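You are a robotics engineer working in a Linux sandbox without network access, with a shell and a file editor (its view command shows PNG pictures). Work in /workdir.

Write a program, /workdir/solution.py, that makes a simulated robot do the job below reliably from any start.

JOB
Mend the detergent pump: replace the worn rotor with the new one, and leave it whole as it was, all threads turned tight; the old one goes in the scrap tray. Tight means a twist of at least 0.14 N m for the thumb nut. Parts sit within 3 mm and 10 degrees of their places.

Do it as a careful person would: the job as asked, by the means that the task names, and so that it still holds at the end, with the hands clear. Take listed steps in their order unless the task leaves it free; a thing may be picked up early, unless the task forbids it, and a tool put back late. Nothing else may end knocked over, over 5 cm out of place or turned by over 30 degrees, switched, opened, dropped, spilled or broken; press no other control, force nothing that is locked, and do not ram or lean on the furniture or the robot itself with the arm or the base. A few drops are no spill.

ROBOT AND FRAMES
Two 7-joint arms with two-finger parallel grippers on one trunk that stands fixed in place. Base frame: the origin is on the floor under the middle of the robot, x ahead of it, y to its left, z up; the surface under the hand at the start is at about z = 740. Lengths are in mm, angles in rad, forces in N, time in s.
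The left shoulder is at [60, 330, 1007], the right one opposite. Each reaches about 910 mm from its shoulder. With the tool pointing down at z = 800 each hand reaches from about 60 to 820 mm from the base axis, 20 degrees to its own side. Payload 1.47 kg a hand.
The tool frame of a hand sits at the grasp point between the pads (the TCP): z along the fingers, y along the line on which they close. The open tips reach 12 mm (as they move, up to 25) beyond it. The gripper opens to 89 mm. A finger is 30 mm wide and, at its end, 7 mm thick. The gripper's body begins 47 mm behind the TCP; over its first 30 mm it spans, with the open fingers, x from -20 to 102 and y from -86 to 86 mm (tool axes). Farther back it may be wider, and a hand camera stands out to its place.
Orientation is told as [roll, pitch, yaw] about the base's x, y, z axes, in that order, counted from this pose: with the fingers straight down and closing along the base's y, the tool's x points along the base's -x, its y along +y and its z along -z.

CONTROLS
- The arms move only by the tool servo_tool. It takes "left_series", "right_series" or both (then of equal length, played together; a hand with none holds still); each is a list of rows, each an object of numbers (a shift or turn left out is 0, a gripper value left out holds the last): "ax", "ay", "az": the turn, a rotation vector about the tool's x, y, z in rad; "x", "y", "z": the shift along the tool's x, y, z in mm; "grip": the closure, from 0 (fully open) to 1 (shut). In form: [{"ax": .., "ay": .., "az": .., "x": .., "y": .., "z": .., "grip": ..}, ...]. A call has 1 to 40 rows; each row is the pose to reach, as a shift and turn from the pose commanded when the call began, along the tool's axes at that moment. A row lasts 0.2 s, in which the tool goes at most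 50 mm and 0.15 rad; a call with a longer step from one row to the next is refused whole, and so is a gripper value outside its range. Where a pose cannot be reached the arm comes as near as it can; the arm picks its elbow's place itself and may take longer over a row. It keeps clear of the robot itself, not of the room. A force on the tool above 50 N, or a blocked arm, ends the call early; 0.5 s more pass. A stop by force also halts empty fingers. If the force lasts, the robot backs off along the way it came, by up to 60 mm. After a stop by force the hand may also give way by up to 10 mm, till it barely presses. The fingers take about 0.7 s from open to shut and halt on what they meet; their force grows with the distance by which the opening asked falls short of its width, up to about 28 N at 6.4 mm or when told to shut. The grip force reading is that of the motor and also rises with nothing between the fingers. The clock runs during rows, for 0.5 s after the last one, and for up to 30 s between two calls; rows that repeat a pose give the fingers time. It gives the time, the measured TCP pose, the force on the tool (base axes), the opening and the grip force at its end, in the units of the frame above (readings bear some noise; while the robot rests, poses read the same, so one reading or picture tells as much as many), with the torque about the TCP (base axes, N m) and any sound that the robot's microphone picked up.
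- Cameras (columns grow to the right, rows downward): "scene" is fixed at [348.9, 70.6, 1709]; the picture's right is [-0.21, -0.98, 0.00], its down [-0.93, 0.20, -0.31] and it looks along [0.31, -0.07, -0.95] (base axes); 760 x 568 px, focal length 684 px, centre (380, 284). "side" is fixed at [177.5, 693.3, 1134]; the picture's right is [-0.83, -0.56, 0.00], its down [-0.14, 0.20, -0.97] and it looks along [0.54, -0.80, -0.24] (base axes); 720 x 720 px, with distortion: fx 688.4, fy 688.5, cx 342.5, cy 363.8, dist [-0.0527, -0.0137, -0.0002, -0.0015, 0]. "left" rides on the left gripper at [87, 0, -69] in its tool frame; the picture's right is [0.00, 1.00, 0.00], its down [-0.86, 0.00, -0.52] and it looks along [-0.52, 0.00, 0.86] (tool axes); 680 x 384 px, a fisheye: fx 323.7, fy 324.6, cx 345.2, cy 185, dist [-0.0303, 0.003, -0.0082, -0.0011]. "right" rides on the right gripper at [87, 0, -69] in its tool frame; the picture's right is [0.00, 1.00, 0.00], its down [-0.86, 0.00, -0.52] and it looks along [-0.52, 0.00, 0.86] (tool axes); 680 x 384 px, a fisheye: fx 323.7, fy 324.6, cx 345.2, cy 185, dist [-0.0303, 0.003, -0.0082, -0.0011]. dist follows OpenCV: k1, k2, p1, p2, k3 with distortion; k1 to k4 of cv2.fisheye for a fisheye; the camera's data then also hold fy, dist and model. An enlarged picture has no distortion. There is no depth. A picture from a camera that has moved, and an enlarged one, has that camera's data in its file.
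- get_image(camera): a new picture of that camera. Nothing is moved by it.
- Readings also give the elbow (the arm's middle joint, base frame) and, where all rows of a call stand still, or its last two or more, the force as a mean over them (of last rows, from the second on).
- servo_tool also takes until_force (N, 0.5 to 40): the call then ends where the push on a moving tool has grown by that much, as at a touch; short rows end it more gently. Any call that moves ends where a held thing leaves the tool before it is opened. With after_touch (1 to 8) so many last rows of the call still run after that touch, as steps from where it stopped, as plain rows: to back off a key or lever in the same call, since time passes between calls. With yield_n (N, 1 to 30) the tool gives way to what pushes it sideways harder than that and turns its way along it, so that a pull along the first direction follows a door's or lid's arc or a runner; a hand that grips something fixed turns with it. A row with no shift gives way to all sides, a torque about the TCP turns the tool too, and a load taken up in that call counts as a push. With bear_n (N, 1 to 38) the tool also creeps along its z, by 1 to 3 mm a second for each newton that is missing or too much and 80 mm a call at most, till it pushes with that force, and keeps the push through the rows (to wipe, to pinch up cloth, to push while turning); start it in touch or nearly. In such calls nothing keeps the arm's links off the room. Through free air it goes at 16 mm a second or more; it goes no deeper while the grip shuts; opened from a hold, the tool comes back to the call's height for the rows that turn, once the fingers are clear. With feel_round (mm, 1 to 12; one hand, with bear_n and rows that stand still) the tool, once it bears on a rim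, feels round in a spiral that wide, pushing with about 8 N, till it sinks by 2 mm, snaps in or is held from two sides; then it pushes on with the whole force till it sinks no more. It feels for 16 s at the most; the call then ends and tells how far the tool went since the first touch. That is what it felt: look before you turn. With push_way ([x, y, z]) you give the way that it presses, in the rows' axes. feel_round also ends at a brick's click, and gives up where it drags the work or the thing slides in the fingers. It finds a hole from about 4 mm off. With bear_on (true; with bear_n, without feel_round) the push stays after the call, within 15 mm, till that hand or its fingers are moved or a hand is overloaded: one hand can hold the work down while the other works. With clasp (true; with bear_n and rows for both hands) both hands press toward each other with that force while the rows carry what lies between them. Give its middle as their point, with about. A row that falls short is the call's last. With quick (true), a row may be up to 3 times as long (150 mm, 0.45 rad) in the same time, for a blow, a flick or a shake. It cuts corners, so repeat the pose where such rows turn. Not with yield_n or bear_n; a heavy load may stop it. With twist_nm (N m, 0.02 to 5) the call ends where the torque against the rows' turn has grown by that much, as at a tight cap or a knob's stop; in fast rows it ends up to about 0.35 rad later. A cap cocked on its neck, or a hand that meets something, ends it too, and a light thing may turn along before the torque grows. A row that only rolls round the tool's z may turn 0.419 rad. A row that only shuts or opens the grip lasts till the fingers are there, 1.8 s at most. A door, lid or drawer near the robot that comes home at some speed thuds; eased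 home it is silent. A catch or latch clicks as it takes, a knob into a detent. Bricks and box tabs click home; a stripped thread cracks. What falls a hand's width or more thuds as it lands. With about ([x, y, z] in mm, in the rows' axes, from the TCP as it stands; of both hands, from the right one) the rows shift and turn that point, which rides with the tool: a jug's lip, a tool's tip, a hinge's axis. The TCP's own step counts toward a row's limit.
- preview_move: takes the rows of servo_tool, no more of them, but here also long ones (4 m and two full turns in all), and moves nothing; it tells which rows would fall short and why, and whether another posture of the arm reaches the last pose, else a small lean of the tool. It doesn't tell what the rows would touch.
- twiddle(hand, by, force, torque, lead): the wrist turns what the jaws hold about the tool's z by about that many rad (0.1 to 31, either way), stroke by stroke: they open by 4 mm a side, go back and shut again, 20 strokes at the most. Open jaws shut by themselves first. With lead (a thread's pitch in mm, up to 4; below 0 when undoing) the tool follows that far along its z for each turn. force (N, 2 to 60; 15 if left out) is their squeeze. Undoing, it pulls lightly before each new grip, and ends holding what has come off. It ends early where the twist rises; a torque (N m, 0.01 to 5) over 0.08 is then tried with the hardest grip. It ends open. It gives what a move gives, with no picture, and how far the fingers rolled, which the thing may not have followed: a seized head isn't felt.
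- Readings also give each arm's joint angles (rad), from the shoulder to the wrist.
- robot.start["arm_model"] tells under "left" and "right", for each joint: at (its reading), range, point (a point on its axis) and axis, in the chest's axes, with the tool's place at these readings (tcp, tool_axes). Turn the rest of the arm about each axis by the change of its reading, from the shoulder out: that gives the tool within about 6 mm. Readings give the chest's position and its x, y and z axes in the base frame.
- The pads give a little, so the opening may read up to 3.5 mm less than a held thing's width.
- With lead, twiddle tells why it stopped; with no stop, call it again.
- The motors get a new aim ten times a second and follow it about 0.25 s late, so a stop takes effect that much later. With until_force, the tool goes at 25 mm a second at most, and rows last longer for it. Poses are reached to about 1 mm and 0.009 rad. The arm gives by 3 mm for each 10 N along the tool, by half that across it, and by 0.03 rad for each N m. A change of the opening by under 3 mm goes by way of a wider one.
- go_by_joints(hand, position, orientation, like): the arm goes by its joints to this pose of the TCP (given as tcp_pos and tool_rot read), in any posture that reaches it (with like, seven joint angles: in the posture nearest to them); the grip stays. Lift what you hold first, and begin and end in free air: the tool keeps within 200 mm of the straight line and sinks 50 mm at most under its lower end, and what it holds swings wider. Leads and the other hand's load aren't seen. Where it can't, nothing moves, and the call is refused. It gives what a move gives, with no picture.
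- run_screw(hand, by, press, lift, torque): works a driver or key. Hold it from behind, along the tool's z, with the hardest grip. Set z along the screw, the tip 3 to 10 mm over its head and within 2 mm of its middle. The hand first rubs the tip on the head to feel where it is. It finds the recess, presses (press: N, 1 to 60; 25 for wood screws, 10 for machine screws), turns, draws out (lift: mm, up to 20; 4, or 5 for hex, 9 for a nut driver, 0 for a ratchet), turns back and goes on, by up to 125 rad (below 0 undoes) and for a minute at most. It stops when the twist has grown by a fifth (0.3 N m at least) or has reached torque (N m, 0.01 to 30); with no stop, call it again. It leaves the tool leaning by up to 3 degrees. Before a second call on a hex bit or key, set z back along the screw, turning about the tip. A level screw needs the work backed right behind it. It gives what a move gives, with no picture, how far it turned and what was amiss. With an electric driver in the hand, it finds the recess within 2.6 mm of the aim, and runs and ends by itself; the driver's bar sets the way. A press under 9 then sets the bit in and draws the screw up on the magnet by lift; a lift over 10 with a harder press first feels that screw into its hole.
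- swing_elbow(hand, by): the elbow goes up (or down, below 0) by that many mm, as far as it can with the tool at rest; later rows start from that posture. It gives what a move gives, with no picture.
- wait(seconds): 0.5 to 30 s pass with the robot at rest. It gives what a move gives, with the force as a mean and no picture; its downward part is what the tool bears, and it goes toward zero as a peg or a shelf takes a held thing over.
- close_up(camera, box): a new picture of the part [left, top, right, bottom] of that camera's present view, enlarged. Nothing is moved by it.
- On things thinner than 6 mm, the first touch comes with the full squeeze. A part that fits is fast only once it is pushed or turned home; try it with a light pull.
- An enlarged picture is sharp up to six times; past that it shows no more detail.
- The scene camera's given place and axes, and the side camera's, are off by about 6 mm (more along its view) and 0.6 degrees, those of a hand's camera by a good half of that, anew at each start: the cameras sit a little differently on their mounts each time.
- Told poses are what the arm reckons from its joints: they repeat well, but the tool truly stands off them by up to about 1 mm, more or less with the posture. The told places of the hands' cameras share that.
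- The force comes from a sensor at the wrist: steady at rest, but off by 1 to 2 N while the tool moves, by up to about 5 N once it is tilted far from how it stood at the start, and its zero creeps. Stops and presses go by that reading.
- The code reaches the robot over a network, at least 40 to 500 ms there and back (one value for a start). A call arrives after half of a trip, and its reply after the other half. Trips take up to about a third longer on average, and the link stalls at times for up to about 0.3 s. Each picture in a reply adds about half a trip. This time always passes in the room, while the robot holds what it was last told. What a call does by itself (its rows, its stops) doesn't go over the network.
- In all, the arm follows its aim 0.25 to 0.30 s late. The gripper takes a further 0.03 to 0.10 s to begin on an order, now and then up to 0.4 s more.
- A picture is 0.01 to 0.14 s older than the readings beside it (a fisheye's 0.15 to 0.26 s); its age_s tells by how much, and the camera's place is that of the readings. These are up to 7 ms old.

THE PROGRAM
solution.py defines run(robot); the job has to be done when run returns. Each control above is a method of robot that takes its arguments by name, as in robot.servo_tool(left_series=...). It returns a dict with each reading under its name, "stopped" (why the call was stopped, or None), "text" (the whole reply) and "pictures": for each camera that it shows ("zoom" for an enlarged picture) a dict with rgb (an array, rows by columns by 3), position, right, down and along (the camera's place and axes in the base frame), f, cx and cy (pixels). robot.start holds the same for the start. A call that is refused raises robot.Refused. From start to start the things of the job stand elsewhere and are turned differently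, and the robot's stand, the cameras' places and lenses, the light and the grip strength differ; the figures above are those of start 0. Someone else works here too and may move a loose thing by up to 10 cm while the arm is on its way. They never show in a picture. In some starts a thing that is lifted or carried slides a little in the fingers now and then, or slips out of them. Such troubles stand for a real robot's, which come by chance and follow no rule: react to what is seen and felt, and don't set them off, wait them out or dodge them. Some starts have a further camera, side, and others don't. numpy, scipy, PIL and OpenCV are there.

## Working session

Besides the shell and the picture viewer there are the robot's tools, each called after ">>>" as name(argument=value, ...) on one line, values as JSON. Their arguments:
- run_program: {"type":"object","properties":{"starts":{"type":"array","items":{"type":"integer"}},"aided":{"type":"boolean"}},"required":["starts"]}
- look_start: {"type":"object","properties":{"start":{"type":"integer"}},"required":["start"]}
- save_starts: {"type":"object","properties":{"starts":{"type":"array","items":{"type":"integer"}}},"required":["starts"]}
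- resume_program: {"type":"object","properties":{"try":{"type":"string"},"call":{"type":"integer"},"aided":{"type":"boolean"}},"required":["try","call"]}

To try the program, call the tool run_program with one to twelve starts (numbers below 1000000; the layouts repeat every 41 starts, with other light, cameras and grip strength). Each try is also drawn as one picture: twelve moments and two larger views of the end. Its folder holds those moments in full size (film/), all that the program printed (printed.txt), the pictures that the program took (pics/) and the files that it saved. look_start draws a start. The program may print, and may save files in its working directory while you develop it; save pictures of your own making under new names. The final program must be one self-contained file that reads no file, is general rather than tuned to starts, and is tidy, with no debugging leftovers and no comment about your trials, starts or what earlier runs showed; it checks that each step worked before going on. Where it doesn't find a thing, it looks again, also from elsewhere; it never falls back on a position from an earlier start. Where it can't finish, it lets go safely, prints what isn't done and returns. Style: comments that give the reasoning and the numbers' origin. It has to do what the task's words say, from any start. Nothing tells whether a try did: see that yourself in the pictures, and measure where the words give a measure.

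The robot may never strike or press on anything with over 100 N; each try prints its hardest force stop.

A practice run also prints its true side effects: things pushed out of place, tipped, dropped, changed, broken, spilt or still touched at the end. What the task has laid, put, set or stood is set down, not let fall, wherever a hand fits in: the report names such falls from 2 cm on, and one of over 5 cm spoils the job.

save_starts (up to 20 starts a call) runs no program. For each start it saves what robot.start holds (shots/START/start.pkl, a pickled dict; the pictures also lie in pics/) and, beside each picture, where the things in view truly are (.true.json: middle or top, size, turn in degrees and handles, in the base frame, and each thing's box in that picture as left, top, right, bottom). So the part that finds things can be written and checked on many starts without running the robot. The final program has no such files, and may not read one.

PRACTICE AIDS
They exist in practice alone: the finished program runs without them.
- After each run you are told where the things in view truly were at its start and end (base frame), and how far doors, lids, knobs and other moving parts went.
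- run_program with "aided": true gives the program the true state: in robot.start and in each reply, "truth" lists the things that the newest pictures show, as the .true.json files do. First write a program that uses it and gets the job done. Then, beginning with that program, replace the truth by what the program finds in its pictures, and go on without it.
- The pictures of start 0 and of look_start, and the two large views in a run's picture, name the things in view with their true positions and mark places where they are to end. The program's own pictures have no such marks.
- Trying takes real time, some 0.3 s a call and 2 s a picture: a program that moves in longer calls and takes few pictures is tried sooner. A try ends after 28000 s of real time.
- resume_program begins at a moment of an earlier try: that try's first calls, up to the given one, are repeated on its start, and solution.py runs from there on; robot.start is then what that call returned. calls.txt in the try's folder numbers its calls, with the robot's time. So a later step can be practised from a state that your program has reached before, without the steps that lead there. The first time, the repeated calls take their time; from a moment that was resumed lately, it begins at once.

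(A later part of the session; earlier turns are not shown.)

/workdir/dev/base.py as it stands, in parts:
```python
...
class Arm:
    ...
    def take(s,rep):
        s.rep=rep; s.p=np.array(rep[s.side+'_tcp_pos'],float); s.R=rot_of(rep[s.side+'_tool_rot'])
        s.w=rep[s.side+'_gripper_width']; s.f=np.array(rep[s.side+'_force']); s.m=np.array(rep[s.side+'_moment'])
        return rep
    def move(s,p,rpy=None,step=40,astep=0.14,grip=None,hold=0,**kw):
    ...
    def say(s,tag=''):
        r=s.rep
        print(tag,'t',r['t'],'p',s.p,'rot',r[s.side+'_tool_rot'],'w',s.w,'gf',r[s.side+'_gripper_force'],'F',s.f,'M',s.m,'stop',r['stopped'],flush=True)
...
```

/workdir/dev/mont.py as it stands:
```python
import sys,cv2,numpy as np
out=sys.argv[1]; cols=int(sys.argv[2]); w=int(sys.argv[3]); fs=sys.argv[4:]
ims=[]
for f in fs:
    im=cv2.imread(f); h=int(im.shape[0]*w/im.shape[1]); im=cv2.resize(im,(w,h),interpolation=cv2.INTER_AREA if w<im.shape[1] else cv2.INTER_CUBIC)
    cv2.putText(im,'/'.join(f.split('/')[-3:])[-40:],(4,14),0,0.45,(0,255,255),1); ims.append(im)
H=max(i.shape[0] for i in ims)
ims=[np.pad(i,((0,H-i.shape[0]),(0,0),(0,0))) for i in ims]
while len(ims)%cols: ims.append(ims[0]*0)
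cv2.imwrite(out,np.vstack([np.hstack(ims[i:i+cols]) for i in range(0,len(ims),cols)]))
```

View /workdir/out/a.png

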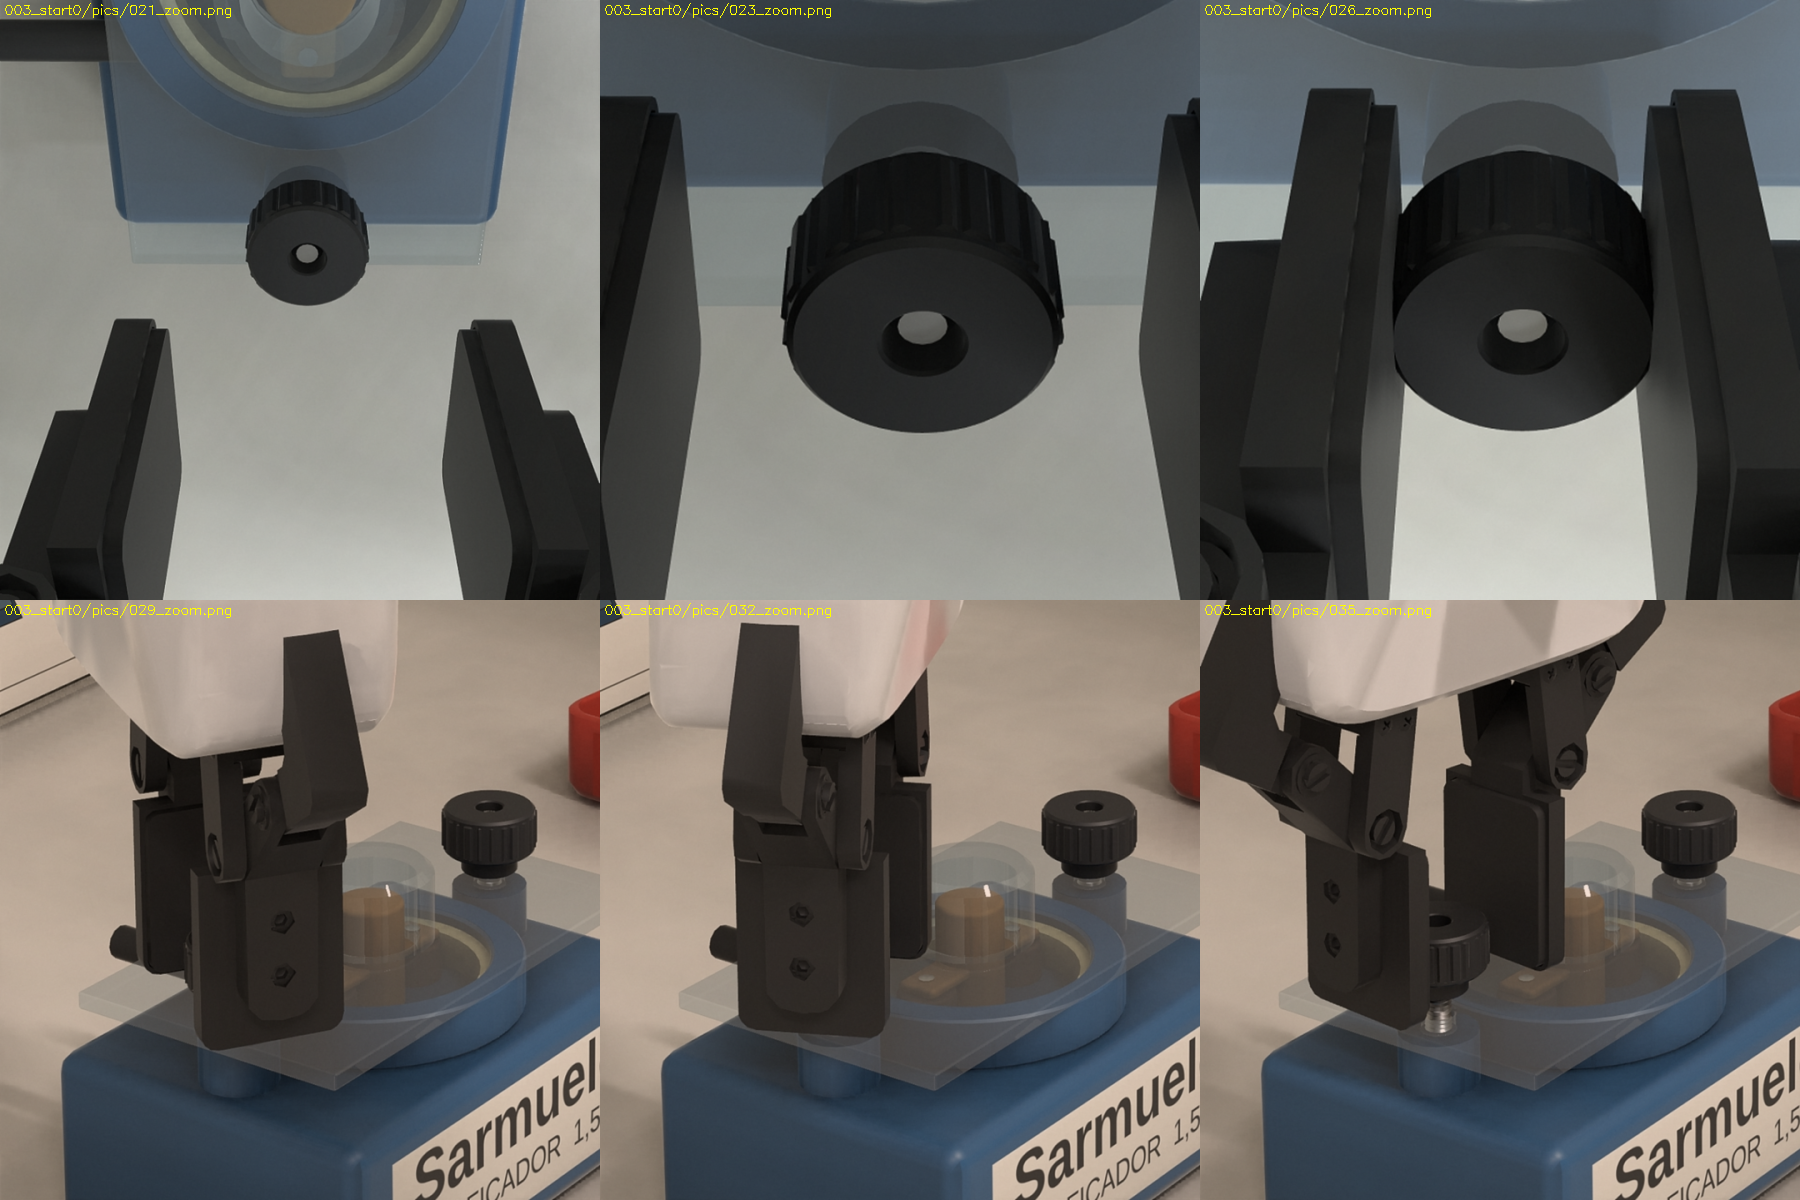

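```bash
cd /workdir; cat >> dev/base.py <<'E'
def truth(rep,*names):
    for t in rep.get('truth',[]):
        if 'centre' in t and (not names or any(n in t['name'] for n in names)): print('    T',t['name'],t['centre'],'yaw',t['yaw'],'tilt',t['tilt'],t['foot_top_z'])
def extra(rep):
    print('    |',' | '.join(l for l in rep['text'].split('\n') if not l.startswith(('right','chest','t:','left_'))))
E
cat dev/base.py > solution.py; cat >> solution.py <<'E'
def run(robot):
    L=Arm(robot,'left'); Y=[0,0,np.pi/2]
    robot.start
E
cat runs/003_start0/calls.txt | tail -8
cat > dev/x.py <<'E'
def run(robot):
    L=Arm(robot,'left'); Y=[0,0,np.pi/2]
    L.move([620,158,835],Y,hold=2); L.say()
    for i in range(3):
        r=L.take(robot.twiddle(hand='left',by=-31,lead=-1.0,force=30)); extra(r); L.say('tw')
        r=robot.close_up(camera='side',box=[230,420,350,540]); truth(r,'nut')
        if L.w<23: break
    robot.close_up(camera='left',box=[285,200,405,320])
    L.move(L.p+[0,0,15],step=5); L.say()
    L.move([620,158,L.p[2]],Y,hold=2); L.say()
    r=robot.close_up(camera='left',box=[285,180,405,300]); truth(r,'nut')
    r=robot.close_up(camera='side',box=[230,420,350,540]); truth(r,'nut')
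    L.move([620,158,870],Y); L.move([620,260,870],Y); L.move([620,260,775],Y); L.move([620,260,755],Y,step=1,until_force=2); L.say('down')
    r=robot.close_up(camera='left',box=[285,180,405,300]); truth(r,'nut')
    L.move(L.p,grip=0.55,hold=2); L.move([620,260,880],Y)
    r=robot.close_up(camera='left',box=[285,80,405,200]); truth(r,'nut')
    L.move([620,62,880],Y); L.move([620,62,829],Y,step=10,hold=2); L.say()
    for i in range(4):
        r=L.take(robot.twiddle(hand='left',by=-31,lead=-1.0,force=30)); extra(r); L.say('tw')
        r=robot.close_up(camera='side',box=[230,420,350,540]); truth(r,'nut')
        if L.w<23: break
E
cat dev/base.py dev/x.py > solution.py
```

```text
19 40.8 s servo_tool
20 40.9 s close_up
21 91.1 s twiddle
22 91.1 s close_up
23 152.8 s twiddle
24 152.9 s close_up
25 216.3 s twiddle
26 216.4 s close_up
```

>>> resume_program(try="runs/003_start0", call=25, aided=true)

```text
start 0: the program crashed; ended at 235 s after 12 calls; force stops 0; side effects: dp nut0 is still touched; picture: runs/004_start0/film.png
truly, at the start (base frame, mm): new rotor middle [572.0, -35.0, 753.0], turned -40.0 degrees; pump cover middle [620.0, 110.0, 809.0], turned -90.0 degrees; thumb nut middle [620.0, 158.0, 810.0], turned -90.0 degrees; thumb nut middle [620.0, 62.0, 810.0], turned -90.0 degrees; worn rotor middle [620.0, 110.0, 799.0], turned -90.0 degrees; scrap tray top [655.0, -158.0, 744.0], turned 175.0 degrees; scrap tray middle [655.0, -158.0, 754.0], turned 175.0 degrees
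truly, at the end (base frame, mm): new rotor middle [572.0, -35.0, 753.0], turned -40.0 degrees; pump cover middle [620.0, 110.0, 809.0], turned -90.0 degrees; thumb nut middle [620.0, 159.0, 837.0], turned 101.0 degrees; thumb nut middle [620.0, 62.0, 810.0], turned -90.0 degrees; worn rotor middle [620.0, 110.0, 799.0], turned -90.0 degrees; scrap tray top [655.0, -158.0, 744.0], turned 175.0 degrees; scrap tray middle [655.0, -158.0, 754.0], turned 175.0 degrees; leaflet middle [984.0, 96.0, 873.0], turned -87.0 degrees
 t 219.6 p [620.3 157.8 834.8] rot [-0.002, -0.004, 1.573] w 32.8 gf 0.1 F [-0.1  0.   0.1] M [ 0.   -0.02  0.01] stop None
    | fingers rolled: -4.538 | strokes: 2 | stopped: it has come off its thread and is still held
tw t 229.3 p [619.4 158.4 841.7] rot [0.0, -0.002, -0.176] w 21.6 gf 28.2 F [-0.1  0.1  0. ] M [-0.02 -0.02  0.01] stop it has come off its thread and is still held
    T thumb nut [620.0, 158.0, 822.0] yaw 73.0 tilt 0 [814.0, 830.0]
    T thumb nut [620.0, 62.0, 810.0] yaw -90.0 tilt 0 [802.0, 818.0]
 t 230.8 p [619.5 158.  856.1] rot [0.0, -0.002, -0.176] w 21.6 gf 27.8 F [-0.2  0.1  0. ] M [-0.01 -0.04  0.  ] stop None
 t 232.3 p [619.4 156.8 857.5] rot [0.0, -0.003, 0.304] w 21.6 gf 28.1 F [0.  0.1 0.2] M [ 0.   -0.01  0.01] stop None
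    T thumb nut [620.0, 157.0, 838.0] yaw 100.0 tilt 0 [830.0, 846.0]
    T thumb nut [620.0, 62.0, 810.0] yaw -90.0 tilt 0 [802.0, 818.0]
    T thumb nut [620.0, 157.0, 837.0] yaw 100.0 tilt 0 [829.0, 845.0]
    T thumb nut [620.0, 62.0, 810.0] yaw -90.0 tilt 0 [802.0, 818.0]
Traceback (most recent call last):
  File "solution.py", line 45, in run
    L.move([620,158,870],Y); L.move([620,260,870],Y); L.move([620,260,775],Y); L.move([620,260,755],Y,step=1,until_force=2); L.say('down')
                                                                               ~~~~~~^^^^^^^^^^^^^^^^^^^^^^^^^^^^^^^^^^^^^^
  File "solution.py", line 22, in move
    return s.take(s.r.servo_tool(**{s.side+'_series':rows},**kw))
                  ~~~~~~~~~~~~~~^^^^^^^^^^^^^^^^^^^^^^^^^^^^^^^^
Refused: the rows must be a list of 1 to 40 entries
```

```bash
cd /workdir; cat runs/004_start0/calls.txt | tail -14; python3 dev/mont.py out/a.png 3 500 runs/004_start0/pics/*zoom.png runs/004_start0/film/11*
```

```text
23 152.8 s twiddle
24 152.9 s close_up
25 216.3 s twiddle
26 219.6 s servo_tool
27 229.3 s twiddle
28 229.4 s close_up
29 229.5 s close_up
30 230.8 s servo_tool
31 232.3 s servo_tool
32 232.4 s close_up
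33 232.5 s close_up
34 233.4 s servo_tool
35 234.2 s servo_tool
36 235.1 s servo_tool
```

View /workdir/out/a.png

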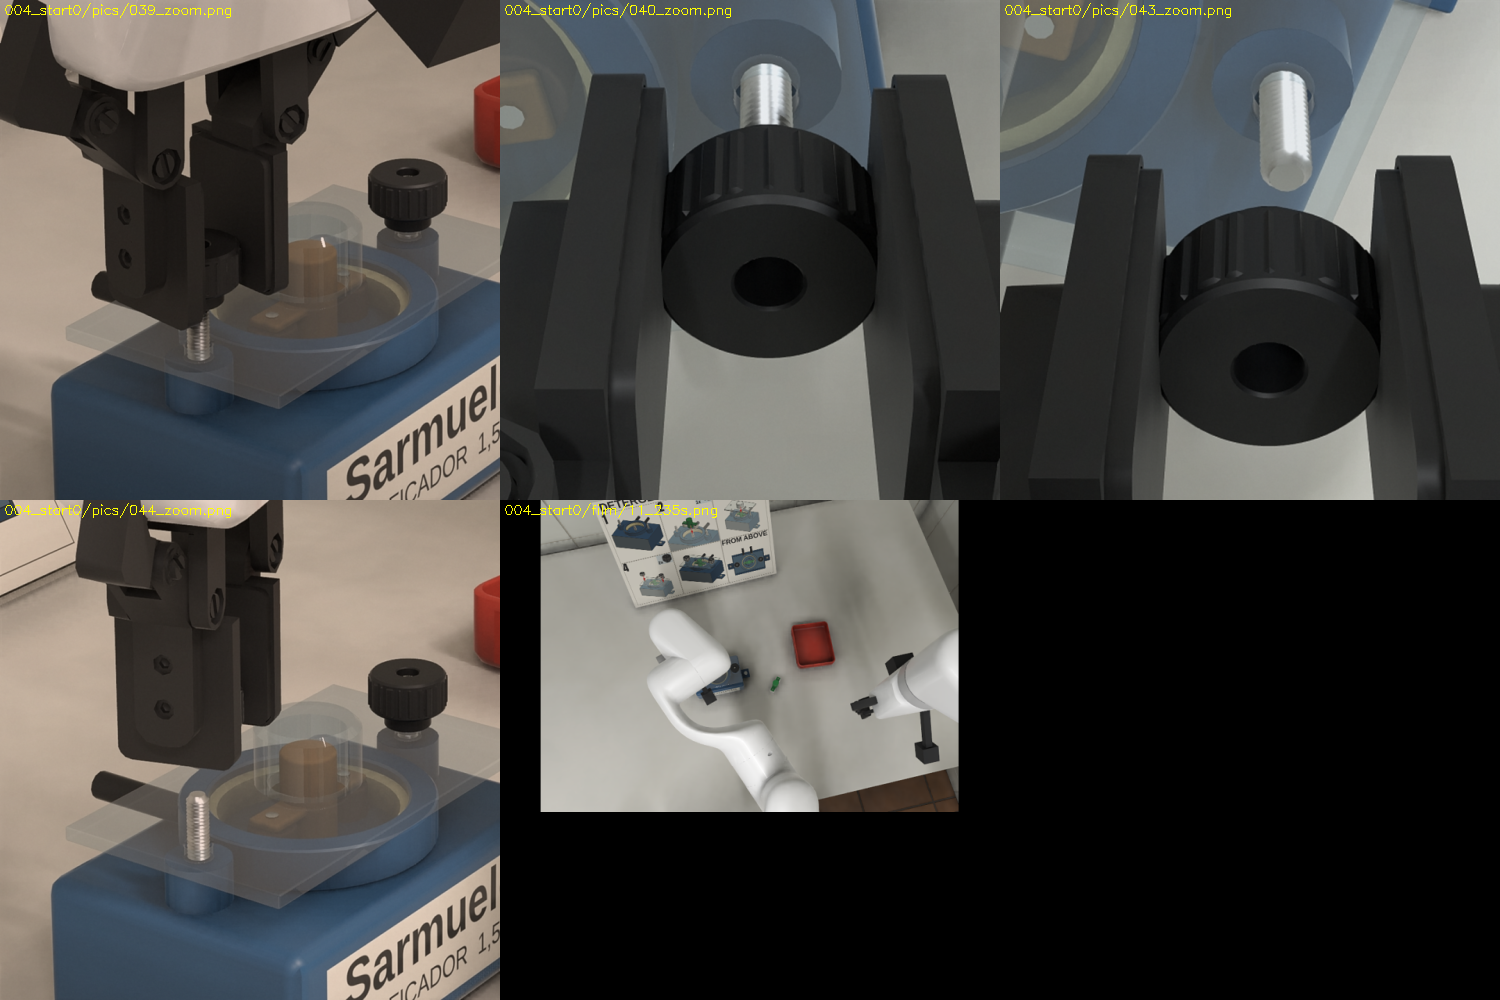

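```bash
cd /workdir; cat > dev/base.py <<'E'
import numpy as np, cv2, pickle
from scipy.spatial.transform import Rotation as Rot
DOWN=np.diag([-1.,1.,-1.]); PI=np.pi
def Rz(a): return Rot.from_rotvec([0,0,a]).as_matrix()
def wrap(a): return (a+PI)%(2*PI)-PI
def attitude(yaw,lean=(0,0)): return Rot.from_rotvec([lean[0],lean[1],0]).as_matrix()@Rz(yaw)@DOWN
def split(R):
    ax=np.cross([0,0,-1.],R[:,2]); s=np.linalg.norm(ax); lean=ax/s*np.arctan2(s,-R[2,2]) if s>1e-9 else np.zeros(3)
    Y=Rot.from_rotvec(lean).as_matrix().T@R@DOWN
    return np.arctan2(Y[1,0],Y[0,0]),lean[:2]
class Arm:
    def __init__(s,robot,side):
        s.r=robot; s.side=side; s.sh=np.array([60,330. if side=='left' else -330.]); s.take(robot.start if 'left_tcp_pos' in robot.start else robot.wait(seconds=0.5))
    def heading(s,p): return np.arctan2(p[1]-s.sh[1],p[0]-s.sh[0])
    def take(s,rep):
        s.rep=rep; s.p=np.array(rep[s.side+'_tcp_pos'],float); s.R=Rot.from_euler('xyz',rep[s.side+'_tool_rot']).as_matrix()@DOWN
        s.w=rep[s.side+'_gripper_width']; s.f=np.array(rep[s.side+'_force']); s.m=np.array(rep[s.side+'_moment'])
        s.q=rep[s.side+'_joint angles']
        yaw,s.lean=split(s.R); near=s.heading(s.p)+PI+(s.q[6] if s.side=='left' else -s.q[6])
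        s.yaw=near+wrap(yaw-near)
        return rep
    def rows(s,rows,**kw):
        return s.take(s.r.servo_tool(**{s.side+'_series':[{k:float(v) for k,v in r.items()} for r in rows]},**kw))
    def move(s,p=None,yaw=None,lean=None,step=40,astep=0.14,grip=None,hold=0,**kw):
        p=s.p.copy() if p is None else np.array(p,float)
        h=s.heading(p)
        yaw=s.yaw if yaw is None else h+(yaw-h)%(2*PI)
        lean=s.lean if lean is None else np.array(lean,float)
        while True:
            n=int(max(1,np.ceil(np.linalg.norm(p-s.p)/step),np.ceil((abs(yaw-s.yaw)+np.linalg.norm(lean-s.lean))/astep)))
            m=min(n,40-hold if abs(yaw-s.yaw)<2.8 else 20)
            rows=[]
            for i in list(range(1,m+1))+[m]*hold:
                u=i/n; a=s.R.T@(p-s.p)*u; b=Rot.from_matrix(s.R.T@attitude(s.yaw+(yaw-s.yaw)*u,s.lean+(lean-s.lean)*u)).as_rotvec()
                row=dict(x=a[0],y=a[1],z=a[2],ax=b[0],ay=b[1],az=b[2])
                if grip is not None: row['grip']=grip
                rows.append(row)
            r=s.rows(rows,**kw)
            if m==n or r['stopped'] or 'short' in r['text']: 
                if 'short' in r['text']: extra(r)
                return r
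    def fine(s,p,yaw,lean=(0,0),tol=0.25):
        for i in range(4):
            s.move(p,yaw,lean,step=15)
            if np.linalg.norm(s.p-p)<tol: break
    def grip(s,g): return s.rows([dict(grip=g)])
    def say(s,tag=''):
        r=s.rep
        print(tag,'t',r['t'],'p',s.p,'yaw %.3f'%s.yaw,'lean',s.lean.round(3),'w',s.w,'gf',r[s.side+'_gripper_force'],'F',s.f,'M',s.m,'stop',r['stopped'],flush=True)
    def zoom(s,P,half,name=None):
        T=s.R.T@(np.array(P,float)-s.p)-[87,0,-69]
        v=np.array([T[1],T@[-0.856,0,-0.517],T@[-0.517,0,0.856]]); rr=np.hypot(v[0],v[1]); th=np.arctan2(rr,v[2]); td=th*(1-0.0303*th*th)
        u=np.array([345.2,185])+324*td*v[:2]/max(rr,1e-9); hp=324*half/np.linalg.norm(T)
        box=[int(max(0,u[0]-hp)),int(max(0,u[1]-hp)),int(min(680,u[0]+hp)),int(min(384,u[1]+hp))]
        r=s.r.close_up(camera=s.side,box=box)
        if name: keep(name,dict(r['pictures']['zoom'],tcp=s.p,R=s.R,w=s.w,truth=r.get('truth')))
        return r
def keep(name,pic):
    cv2.imwrite(name+'.png',pic['rgb'][...,::-1]); pickle.dump(pic,open(name+'.pkl','wb'))
def truth(rep,*names):
    for t in rep.get('truth',[]):
        if 'centre' in t and (not names or any(n in t['name'] for n in names)): print('    T',t['name'],t['centre'],'yaw',t['yaw'],'tilt',t['tilt'],t['foot_top_z'])
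def extra(rep):
    print('    |',' | '.join(l for l in rep['text'].split('\n') if not l.startswith(('right_','chest','t:','left_'))))
E
cat > dev/x.py <<'E'
def run(robot):
    L=Arm(robot,'left'); Y=np.pi/2; V=(0,0)
    L.move([620,158,860],Y,V); L.say()
    L.move([620,260,860],Y,V); L.move([620,260,775],Y,V); L.move([620,260,755],Y,V,step=1,until_force=2); L.say('down')
    r=L.zoom([620,260,750],25,'nut_down'); truth(r,'nut')
    L.grip(0.55); L.move([620,260,880],Y,V)
    r=L.zoom([620,260,750],25,'nut_table'); truth(r,'nut')
    L.move([620,62,880],Y,V); L.fine([620,62,829],Y); L.say()
    for i in range(4):
        r=L.take(robot.twiddle(hand='left',by=-31,lead=-1.0,force=30)); extra(r); L.say('tw')
        if L.w<23: break
    L.move([620,62,865],step=5); L.move([620,62,865],Y,V); L.say()
    L.move([520,62,865],Y,V); L.move([520,62,775],Y,V); L.move([520,62,755],Y,V,step=1,until_force=2); L.say('down')
    L.grip(0.4); L.move([520,62,880],Y,V)
    L.move([620,110,880],Y,V); r=L.zoom([620,110,805],75,'cover0'); truth(r,'cover')
    L.fine([620,110,829],Y); r=L.zoom([620,110,810],30,'cover1')
    L.grip(1); L.say('cover'); r=L.zoom([620,110,805],70,'cover2'); truth(r,'cover')
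    L.move([620,110,865],Y,V,step=3); L.say(); r=L.zoom([620,110,840],70,'cover3'); truth(r,'cover','worn')
    robot.close_up(camera='side',box=[230,400,380,550])
    L.move([500,200,865],Y,V); L.move([500,200,775],Y,V); r=L.zoom([500,200,750],70,'cover4'); L.move([500,200,755],Y,V,step=1,until_force=2); L.say('down')
    L.grip(0.4); L.move([500,200,860],Y,V); r=L.zoom([500,200,745],80,'cover5'); truth(r,'cover')
    L.move([620,110,860],Y,V); r=L.zoom([620,110,800],60,'open0')
    L.move([620,110,826],Y,V,grip=0.65,step=10); L.fine([620,110,826],Y); r=L.zoom([620,110,800],35,'open1')
    L.grip(1); L.say('rotor'); r=L.zoom([620,110,800],35,'open2')
    for z in range(3,30,3):
        L.move([620,110,826+z],Y,V,step=1.5,hold=2); L.say(); 
    extra(L.rep)
    r=L.zoom(L.p-[0,0,25],40,'open3'); truth(r,'worn')
    robot.close_up(camera='side',box=[250,430,350,530])
    L.move([570,110,865],Y,V)
    robot.close_up(camera='side',box=[250,430,350,530])
    L.move([620,190,880],Y,V); r=L.zoom([620,110,795],20,'shaft0')
    L.move([700,110,900],0.3,V); r=L.zoom([620,110,795],30,'shaft1')
E
cat dev/base.py dev/x.py > solution.py
```

```text
(no output)
```

>>> resume_program(try="runs/004_start0", call=30, aided=true)

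```text
start 0: the program ran to its end; ended at 486 s after 71 calls; force stops 0; side effects: dp worn is still touched; picture: runs/005_start0/film.png
truly, at the start (base frame, mm): new rotor middle [572.0, -35.0, 753.0], turned -40.0 degrees; pump cover middle [620.0, 110.0, 809.0], turned -90.0 degrees; thumb nut middle [620.0, 158.0, 810.0], turned -90.0 degrees; thumb nut middle [620.0, 62.0, 810.0], turned -90.0 degrees; worn rotor middle [620.0, 110.0, 799.0], turned -90.0 degrees; scrap tray top [655.0, -158.0, 744.0], turned 175.0 degrees; scrap tray middle [655.0, -158.0, 754.0], turned 175.0 degrees
truly, at the end (base frame, mm): new rotor middle [572.0, -35.0, 753.0], turned -40.0 degrees; pump cover middle [500.0, 200.0, 751.0], turned -90.0 degrees; thumb nut middle [620.0, 260.0, 748.0], turned 173.0 degrees; thumb nut middle [520.0, 62.0, 748.0], turned 90.0 degrees; worn rotor middle [701.0, 110.0, 873.0], turned -162.0 degrees; scrap tray top [655.0, -158.0, 744.0], turned 175.0 degrees; leaflet middle [984.0, 96.0, 873.0], turned -87.0 degrees; scrap tray middle [655.0, -158.0, 754.0], turned 175.0 degrees
 0.9] M [-0.02 -0.02  0.  ] stop stopped in row 10 (left hand): the force on the tool changed by as much as was asked; the commanded pose now lies on the row's line, as far along as the tool got
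    T pump cover [620.0, 110.0, 809.0] yaw -90.0 tilt 0 [798.0, 820.0]
cover t 447.7 p [620.3 110.1 828.5] yaw 1.571 lean [0.004 0.005] w 30.0 gf 27.9 F [-0.3  0.3  0.2] M [-0.03 -0.06  0.01] stop None
    T pump cover [620.0, 110.0, 809.0] yaw -90.0 tilt 0 [798.0, 820.0]
 t 451.1 p [619.5 109.9 865.2] yaw 1.571 lean [ 0.001 -0.003] w 30.0 gf 27.9 F [-0.2  0.3 -0.2] M [-0.03 -0.02  0.  ] stop None
    T pump cover [619.0, 110.0, 845.0] yaw -90.0 tilt 1 [834.0, 857.0]
    T worn rotor [620.0, 110.0, 799.0] yaw -90.0 tilt 0 [786.0, 811.0]
down t 456.3 p [500.3 199.7 770.9] yaw 1.571 lean [-0.003 -0.   ] w 30.0 gf 27.6 F [-0.1  0.3  0.3] M [0. 0. 0.] stop stopped in row 7 (left hand): the force on the tool changed by as much as was asked; the commanded pose now lies on the row's line, as far along as the tool got
    T pump cover [500.0, 200.0, 751.0] yaw -90.0 tilt 0 [740.0, 762.0]
rotor t 466.2 p [620.5 109.5 825.8] yaw 1.564 lean [-0.002  0.004] w 16.0 gf 28.0 F [0.  0.3 0.4] M [-0.04  0.    0.01] stop None
 t 468.0 p [620.2 109.5 829.4] yaw 1.573 lean [ 0.004 -0.007] w 16.0 gf 28.2 F [-0.2  0.   0. ] M [-0.07  0.    0.  ] stop None
 t 469.4 p [619.7 110.  831.7] yaw 1.571 lean [-0.006  0.002] w 16.0 gf 27.9 F [ 1.1 -1.9  0.1] M [-0.13 -0.06 -0.01] stop None
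 t 471.1 p [619.7 109.8 834.3] yaw 1.569 lean [0.    0.002] w 16.0 gf 28.0 F [ 0.9 -2.4 -1. ] M [-0.16 -0.05 -0.01] stop None
 t 472.7 p [619.8 109.5 838. ] yaw 1.569 lean [0.    0.002] w 16.0 gf 27.1 F [ 1.3 -2.4 -0.9] M [-0.15 -0.05 -0.01] stop None
 t 474.3 p [621.  111.6 842.1] yaw 1.571 lean [0.004 0.002] w 16.0 gf 28.4 F [-0.1  0.3  0.2] M [-0.04  0.    0.  ] stop None
 t 475.7 p [619.4 110.1 844.2] yaw 1.571 lean [ 0.002 -0.007] w 16.0 gf 28.1 F [-0.1  0.5  0.3] M [-0.07 -0.01  0.  ] stop None
 t 477.2 p [619.7 109.5 846.8] yaw 1.571 lean [-0.005  0.004] w 16.0 gf 27.9 F [-0.1  0.4  0.2] M [-0.05 -0.01  0.  ] stop None
 t 478.8 p [620.4 110.  850.1] yaw 1.571 lean [0.004 0.002] w 16.0 gf 27.9 F [-0.2  0.4  0.2] M [-0.07 -0.02  0.01] stop None
 t 480.2 p [619.6 110.  852.6] yaw 1.571 lean [ 0.001 -0.007] w 16.0 gf 28.3 F [0.  0.5 0.3] M [-0.06 -0.01  0.01] stop None
    | left joints allow a turn about the tool's z of: [2.269, -4.712]
    T worn rotor [620.0, 111.0, 825.0] yaw -90.0 tilt 1 [813.0, 838.0]
```

```bash
cd /workdir; cat runs/005_start0/printed.txt; ls runs/005_start0 runs/005_start0/pics
```

```text
 t 238.7 p [619.9 158.  859.5] yaw 1.571 lean [ 0.    -0.002] w 21.6 gf 27.9 F [-0.3  0.   0.2] M [-0.01 -0.05  0.01] stop None
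down t 245.6 p [620.5 260.3 767.2] yaw 1.573 lean [ 0.    -0.002] w 21.6 gf 28.0 F [0.  0.1 0.6] M [-0.01 -0.02  0.02] stop stopped in row 11 (left hand): the force on the tool changed by as much as was asked; the commanded pose now lies on the row's line, as far along as the tool got
    T thumb nut [620.0, 260.0, 748.0] yaw 173.0 tilt 0 [740.0, 756.0]
    T thumb nut [620.0, 62.0, 810.0] yaw -90.0 tilt 0 [802.0, 818.0]
    T thumb nut [620.0, 260.0, 748.0] yaw 173.0 tilt 0 [740.0, 756.0]
    T thumb nut [620.0, 62.0, 810.0] yaw -90.0 tilt 0 [802.0, 818.0]
 t 253.9 p [619.7  61.5 828.9] yaw 1.574 lean [-0.002 -0.002] w 39.6 gf 0.1 F [-0.1  0.1  0.1] M [ 0.   -0.03  0.01] stop None
    | fingers rolled: -16.755 | strokes: 6
tw t 318.8 p [620.3  62.6 832. ] yaw 5.765 lean [-0.011  0.009] w 32.8 gf 0.1 F [-0.1  0.2  0.4] M [-0.03 -0.02  0.01] stop None
    | fingers rolled: -15.708 | strokes: 6
tw t 391.2 p [620.   62.3 834.3] yaw 5.771 lean [-0.002 -0.007] w 32.8 gf 0.2 F [-0.1  0.3  0.3] M [-0.03 -0.03  0.01] stop None
    | fingers rolled: -6.283 | strokes: 3 | stopped: it has come off its thread and is still held
tw t 421.2 p [619.5  62.5 840.7] yaw 5.775 lean [ 0.003 -0.002] w 22.0 gf 27.8 F [-0.4  0.1  0.2] M [-0.02 -0.06  0.01] stop it has come off its thread and is still held
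 t 431.1 p [620.1  61.6 865.2] yaw 1.573 lean [ 0.002 -0.001] w 22.0 gf 27.8 F [-0.1  0.3  0.2] M [-0.05 -0.03  0.01] stop None
down t 437.1 p [520.1  61.4 767.6] yaw 1.574 lean [-0.005  0.005] w 22.0 gf 28.0 F [-0.1  0.3  0.9] M [-0.02 -0.02  0.  ] stop stopped in row 10 (left hand): the force on the tool changed by as much as was asked; the commanded pose now lies on the row's line, as far along as the tool got
    T pump cover [620.0, 110.0, 809.0] yaw -90.0 tilt 0 [798.0, 820.0]
cover t 447.7 p [620.3 110.1 828.5] yaw 1.571 lean [0.004 0.005] w 30.0 gf 27.9 F [-0.3  0.3  0.2] M [-0.03 -0.06  0.01] stop None
    T pump cover [620.0, 110.0, 809.0] yaw -90.0 tilt 0 [798.0, 820.0]
 t 451.1 p [619.5 109.9 865.2] yaw 1.571 lean [ 0.001 -0.003] w 30.0 gf 27.9 F [-0.2  0.3 -0.2] M [-0.03 -0.02  0.  ] stop None
    T pump cover [619.0, 110.0, 845.0] yaw -90.0 tilt 1 [834.0, 857.0]
    T worn rotor [620.0, 110.0, 799.0] yaw -90.0 tilt 0 [786.0, 811.0]
down t 456.3 p [500.3 199.7 770.9] yaw 1.571 lean [-0.003 -0.   ] w 30.0 gf 27.6 F [-0.1  0.3  0.3] M [0. 0. 0.] stop stopped in row 7 (left hand): the force on the tool changed by as much as was asked; the commanded pose now lies on the row's line, as far along as the tool got
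    T pump cover [500.0, 200.0, 751.0] yaw -90.0 tilt 0 [740.0, 762.0]
rotor t 466.2 p [620.5 109.5 825.8] yaw 1.564 lean [-0.002  0.004] w 16.0 gf 28.0 F [0.  0.3 0.4] M [-0.04  0.    0.01] stop None
 t 468.0 p [620.2 109.5 829.4] yaw 1.573 lean [ 0.004 -0.007] w 16.0 gf 28.2 F [-0.2  0.   0. ] M [-0.07  0.    0.  ] stop None
 t 469.4 p [619.7 110.  831.7] yaw 1.571 lean [-0.006  0.002] w 16.0 gf 27.9 F [ 1.1 -1.9  0.1] M [-0.13 -0.06 -0.01] stop None
 t 471.1 p [619.7 109.8 834.3] yaw 1.569 lean [0.    0.002] w 16.0 gf 28.0 F [ 0.9 -2.4 -1. ] M [-0.16 -0.05 -0.01] stop None
 t 472.7 p [619.8 109.5 838. ] yaw 1.569 lean [0.    0.002] w 16.0 gf 27.1 F [ 1.3 -2.4 -0.9] M [-0.15 -0.05 -0.01] stop None
 t 474.3 p [621.  111.6 842.1] yaw 1.571 lean [0.004 0.002] w 16.0 gf 28.4 F [-0.1  0.3  0.2] M [-0.04  0.    0.  ] stop None
 t 475.7 p [619.4 110.1 844.2] yaw 1.571 lean [ 0.002 -0.007] w 16.0 gf 28.1 F [-0.1  0.5  0.3] M [-0.07 -0.01  0.  ] stop None
 t 477.2 p [619.7 109.5 846.8] yaw 1.571 lean [-0.005  0.004] w 16.0 gf 27.9 F [-0.1  0.4  0.2] M [-0.05 -0.01  0.  ] stop None
 t 478.8 p [620.4 110.  850.1] yaw 1.571 lean [0.004 0.002] w 16.0 gf 27.9 F [-0.2  0.4  0.2] M [-0.07 -0.02  0.01] stop None
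 t 480.2 p [619.6 110.  852.6] yaw 1.571 lean [ 0.001 -0.007] w 16.0 gf 28.3 F [0.  0.5 0.3] M [-0.06 -0.01  0.01] stop None
    | left joints allow a turn about the tool's z of: [2.269, -4.712]
    T worn rotor [620.0, 111.0, 825.0] yaw -90.0 tilt 1 [813.0, 838.0]
runs/005_start0:
calls.txt
cover0.pkl
cover0.png
cover1.pkl
cover1.png
cover2.pkl
cover2.png
cover3.pkl
cover3.png
cover4.pkl
cover4.png
cover5.pkl
cover5.png
film
film.png
nut_down.pkl
nut_down.png
nut_table.pkl
nut_table.png
open0.pkl
open0.png
open1.pkl
open1.png
open2.pkl
open2.png
open3.pkl
open3.png
pics
printed.txt
shaft0.pkl
shaft0.png
shaft1.pkl
shaft1.png
solution.py

runs/005_start0/pics:
050_zoom.json
050_zoom.png
053_zoom.json
053_zoom.png
074_zoom.json
074_zoom.png
080_zoom.json
080_zoom.png
082_zoom.json
082_zoom.png
084_zoom.json
084_zoom.png
085_zoom.json
085_zoom.png
088_zoom.json
088_zoom.png
092_zoom.json
092_zoom.png
094_zoom.json
094_zoom.png
100_zoom.json
100_zoom.png
102_zoom.json
102_zoom.png
113_zoom.json
113_zoom.png
114_zoom.json
114_zoom.png
116_zoom.json
116_zoom.png
118_zoom.json
118_zoom.png
120_zoom.json
120_zoom.png
```

```bash
cd /workdir; R=runs/005_start0; python3 dev/mont.py out/a.png 4 500 $R/nut_table.png $R/cover{0,1,2,3,4,5}.png $R/pics/085_zoom.png;  python3 dev/mont.py out/b.png 4 500 $R/open{0,1,2,3}.png $R/pics/11{4,6}_zoom.png $R/shaft{0,1}.png
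```

```text
(no output)
```

View /workdir/out/a.png

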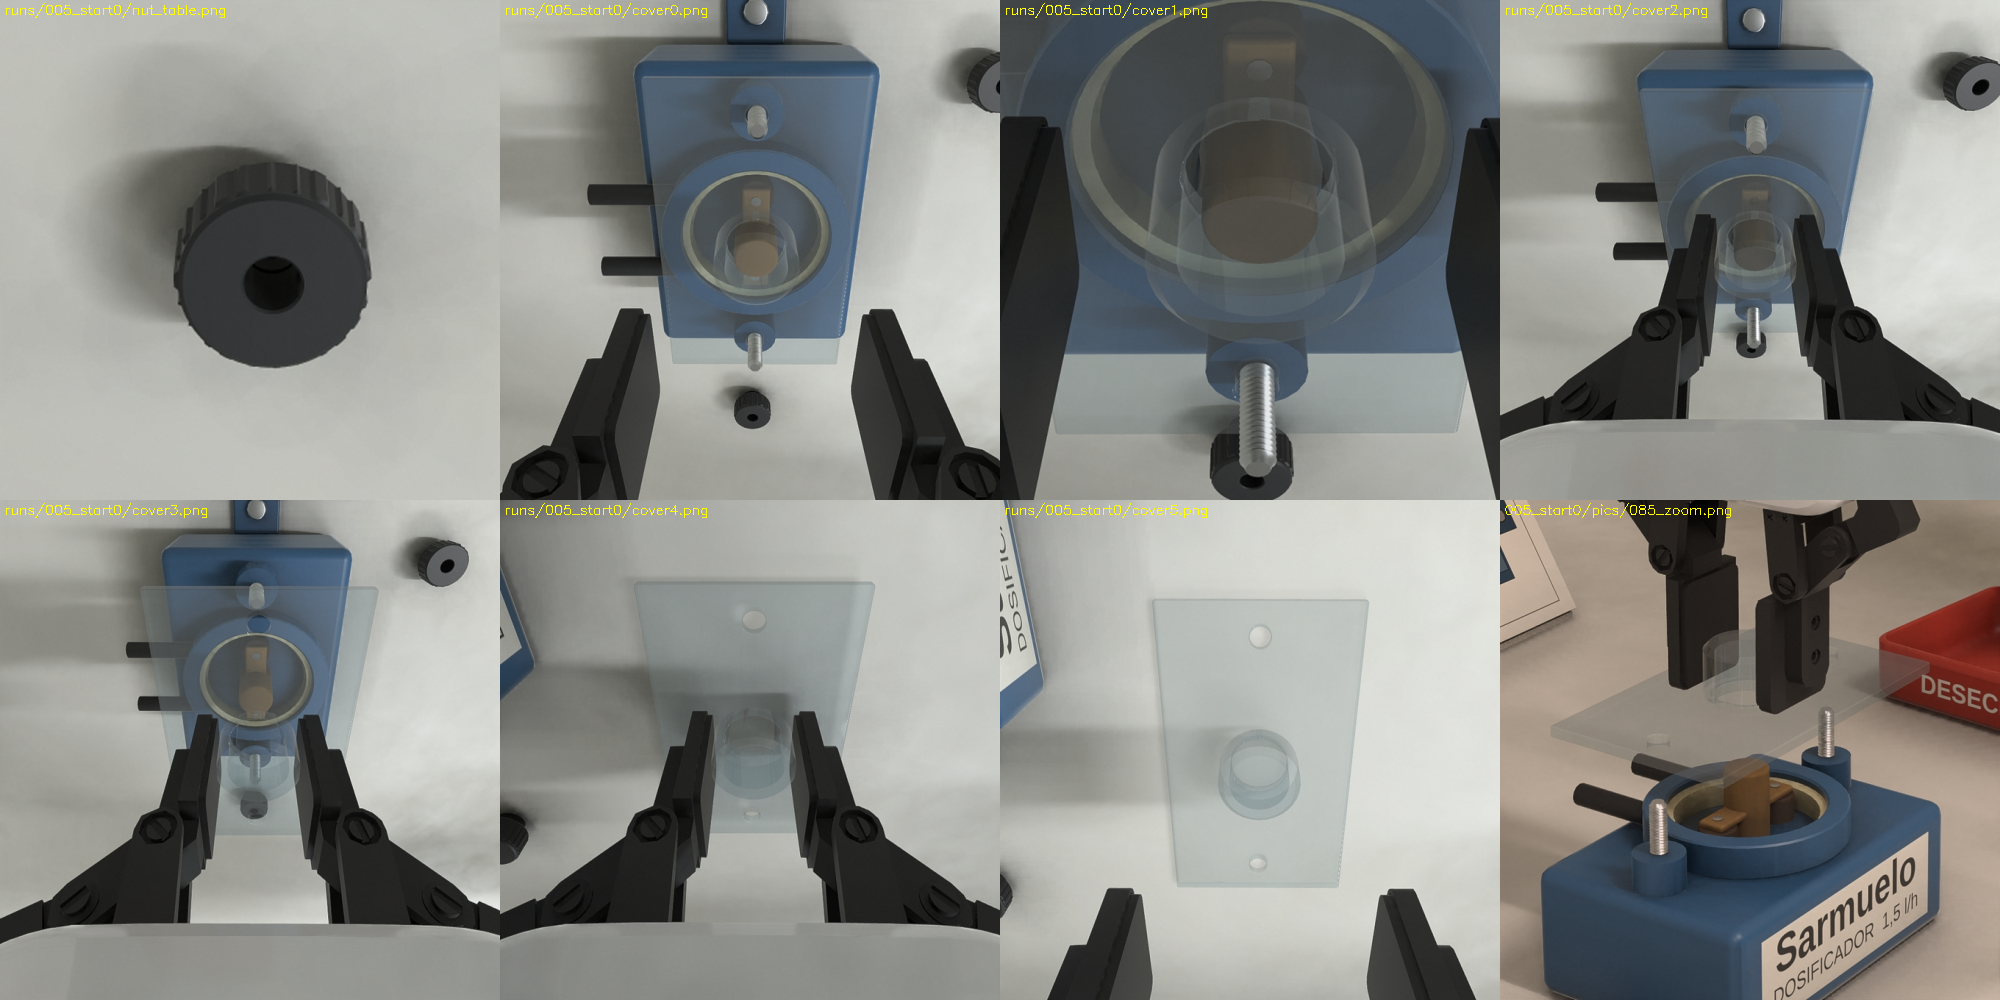

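View /workdir/out/b.png

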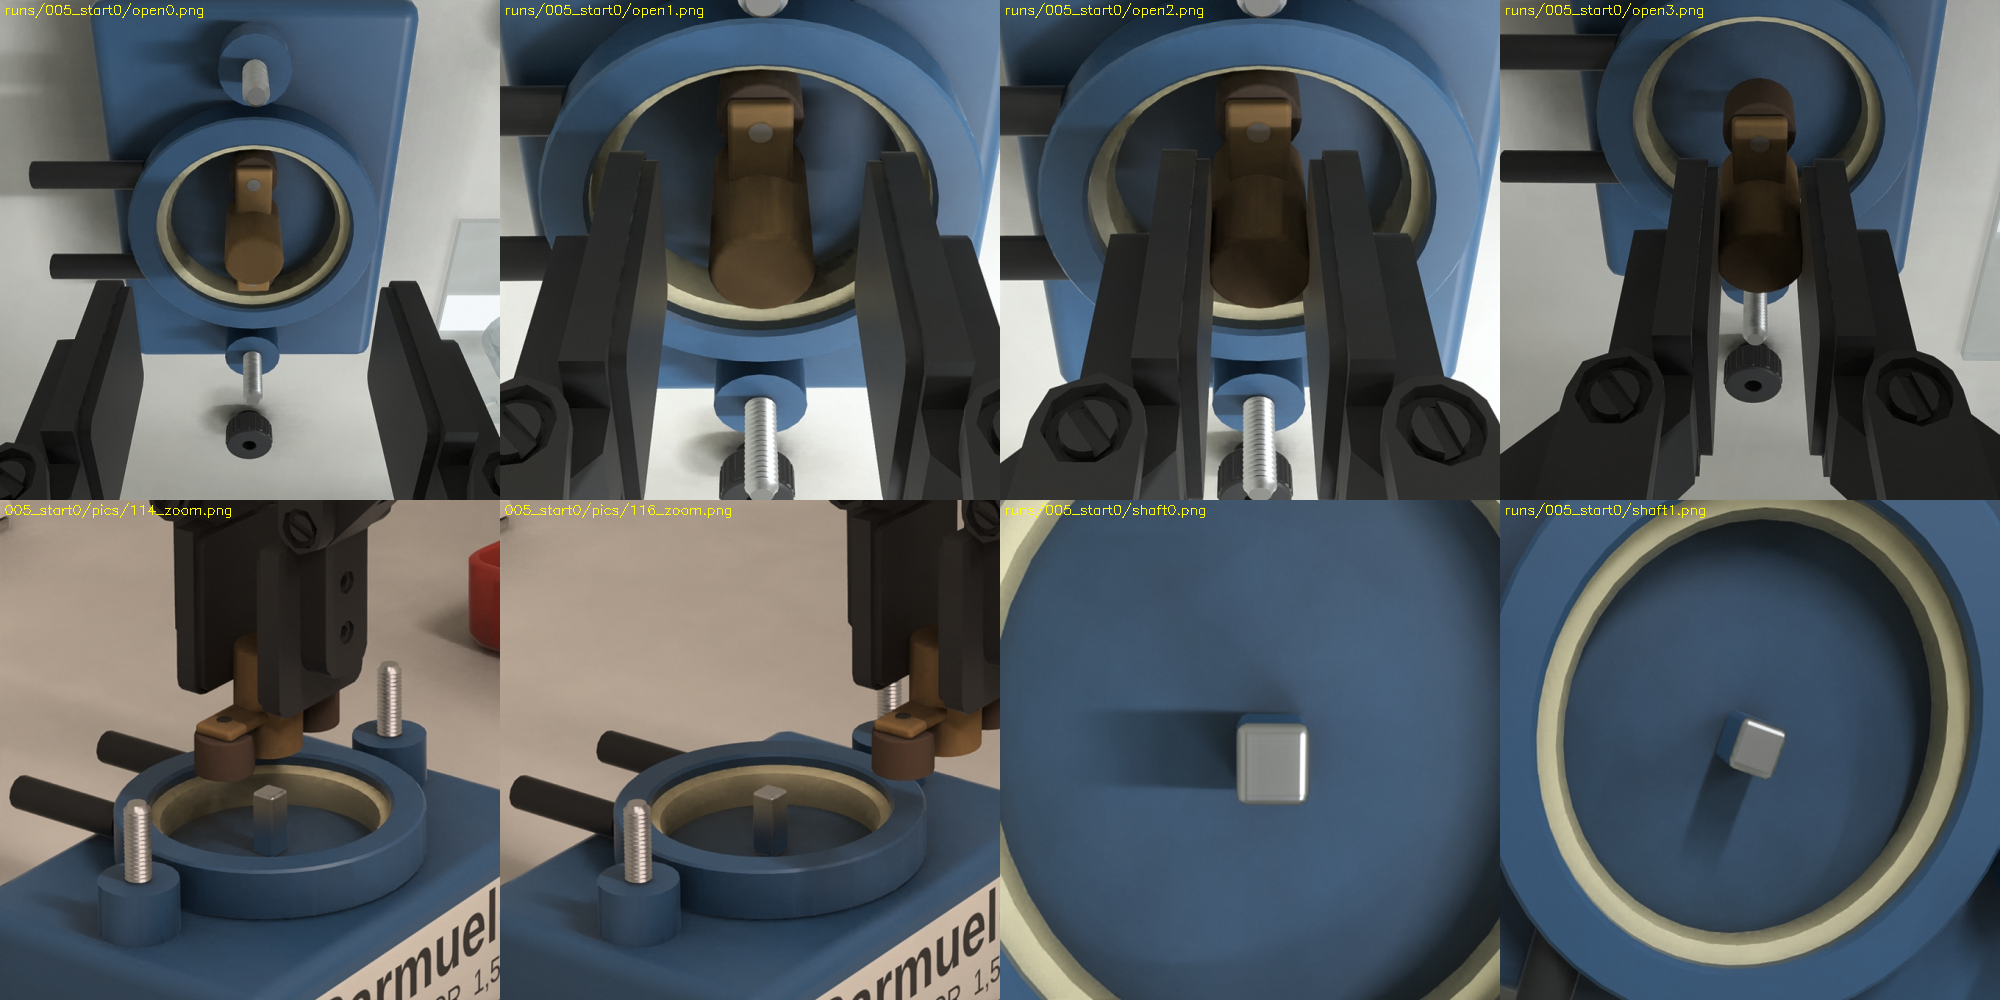

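```bash
cd /workdir; cat > dev/x.py <<'E'
import time
def run(robot):
    t0=time.time()
    L=Arm(robot,'left'); Y=np.pi/2; V=(0,0)
    C=L.p.copy(); CR=L.R.copy()
    def go(p,R,n,hold=0,tag='',**kw):
        nonlocal C,CR
        d=CR.T@(np.array(p)-C); rv=Rot.from_matrix(CR.T@R).as_rotvec()
        rows=[dict(zip(['x','y','z','ax','ay','az'],np.r_[d,rv]*i/n)) for i in list(range(1,n+1))+[n]*hold]
        L.rows(rows,**kw); C=np.array(p,float); CR=R
        print(tag,'t',L.rep['t'],'real %.1f'%(time.time()-t0),'C',C,'err',(L.p-C).round(1),'rot err mrad',(Rot.from_matrix(L.R@CR.T).as_rotvec()*1000).round(0),L.q,flush=True)
    R=attitude(Y)
    go([620,110,880],R,14)
    go([620,110,880],R,1,tag='same')
    go([620,110,880],R,4,tag='same')
    for z in (870,860,858,856,854): go([620,110,z],R,2,tag='down')
    for k in range(1,5): go([620+.3*k,110,854],R,1,tag='x+')
    for k in range(1,5): go([621.2-.3*k,110,854],R,1,tag='x-')
    for k in range(1,5): go([620,110+.3*k,854],R,1,tag='y+')
    for k in range(1,5): go([620,111.2-.3*k,854],R,1,tag='y-')
    for k in range(2):
        go([620,110,870],R,2,tag='up'); go([620,110,854],R,8,tag='slow down')
        go([620,110,870],R,2,tag='up'); go([620,110,854],R,2,tag='until',until_force=5)
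    L.take(robot.wait(seconds=2)); print((L.p-C).round(1))
    for k in range(3):
        L.zoom([620,110,800],60); print('zoom real %.1f'%(time.time()-t0))
    robot.get_image(camera='left'); print('img real %.1f'%(time.time()-t0))
    robot.get_image(camera='scene'); print('img real %.1f'%(time.time()-t0))
    r=robot.preview_move(left_series=[dict(x=200.,y=-200.)]); print(r); print('real %.1f'%(time.time()-t0))
E
cat dev/base.py dev/x.py > solution.py
```

```text
(no output)
```

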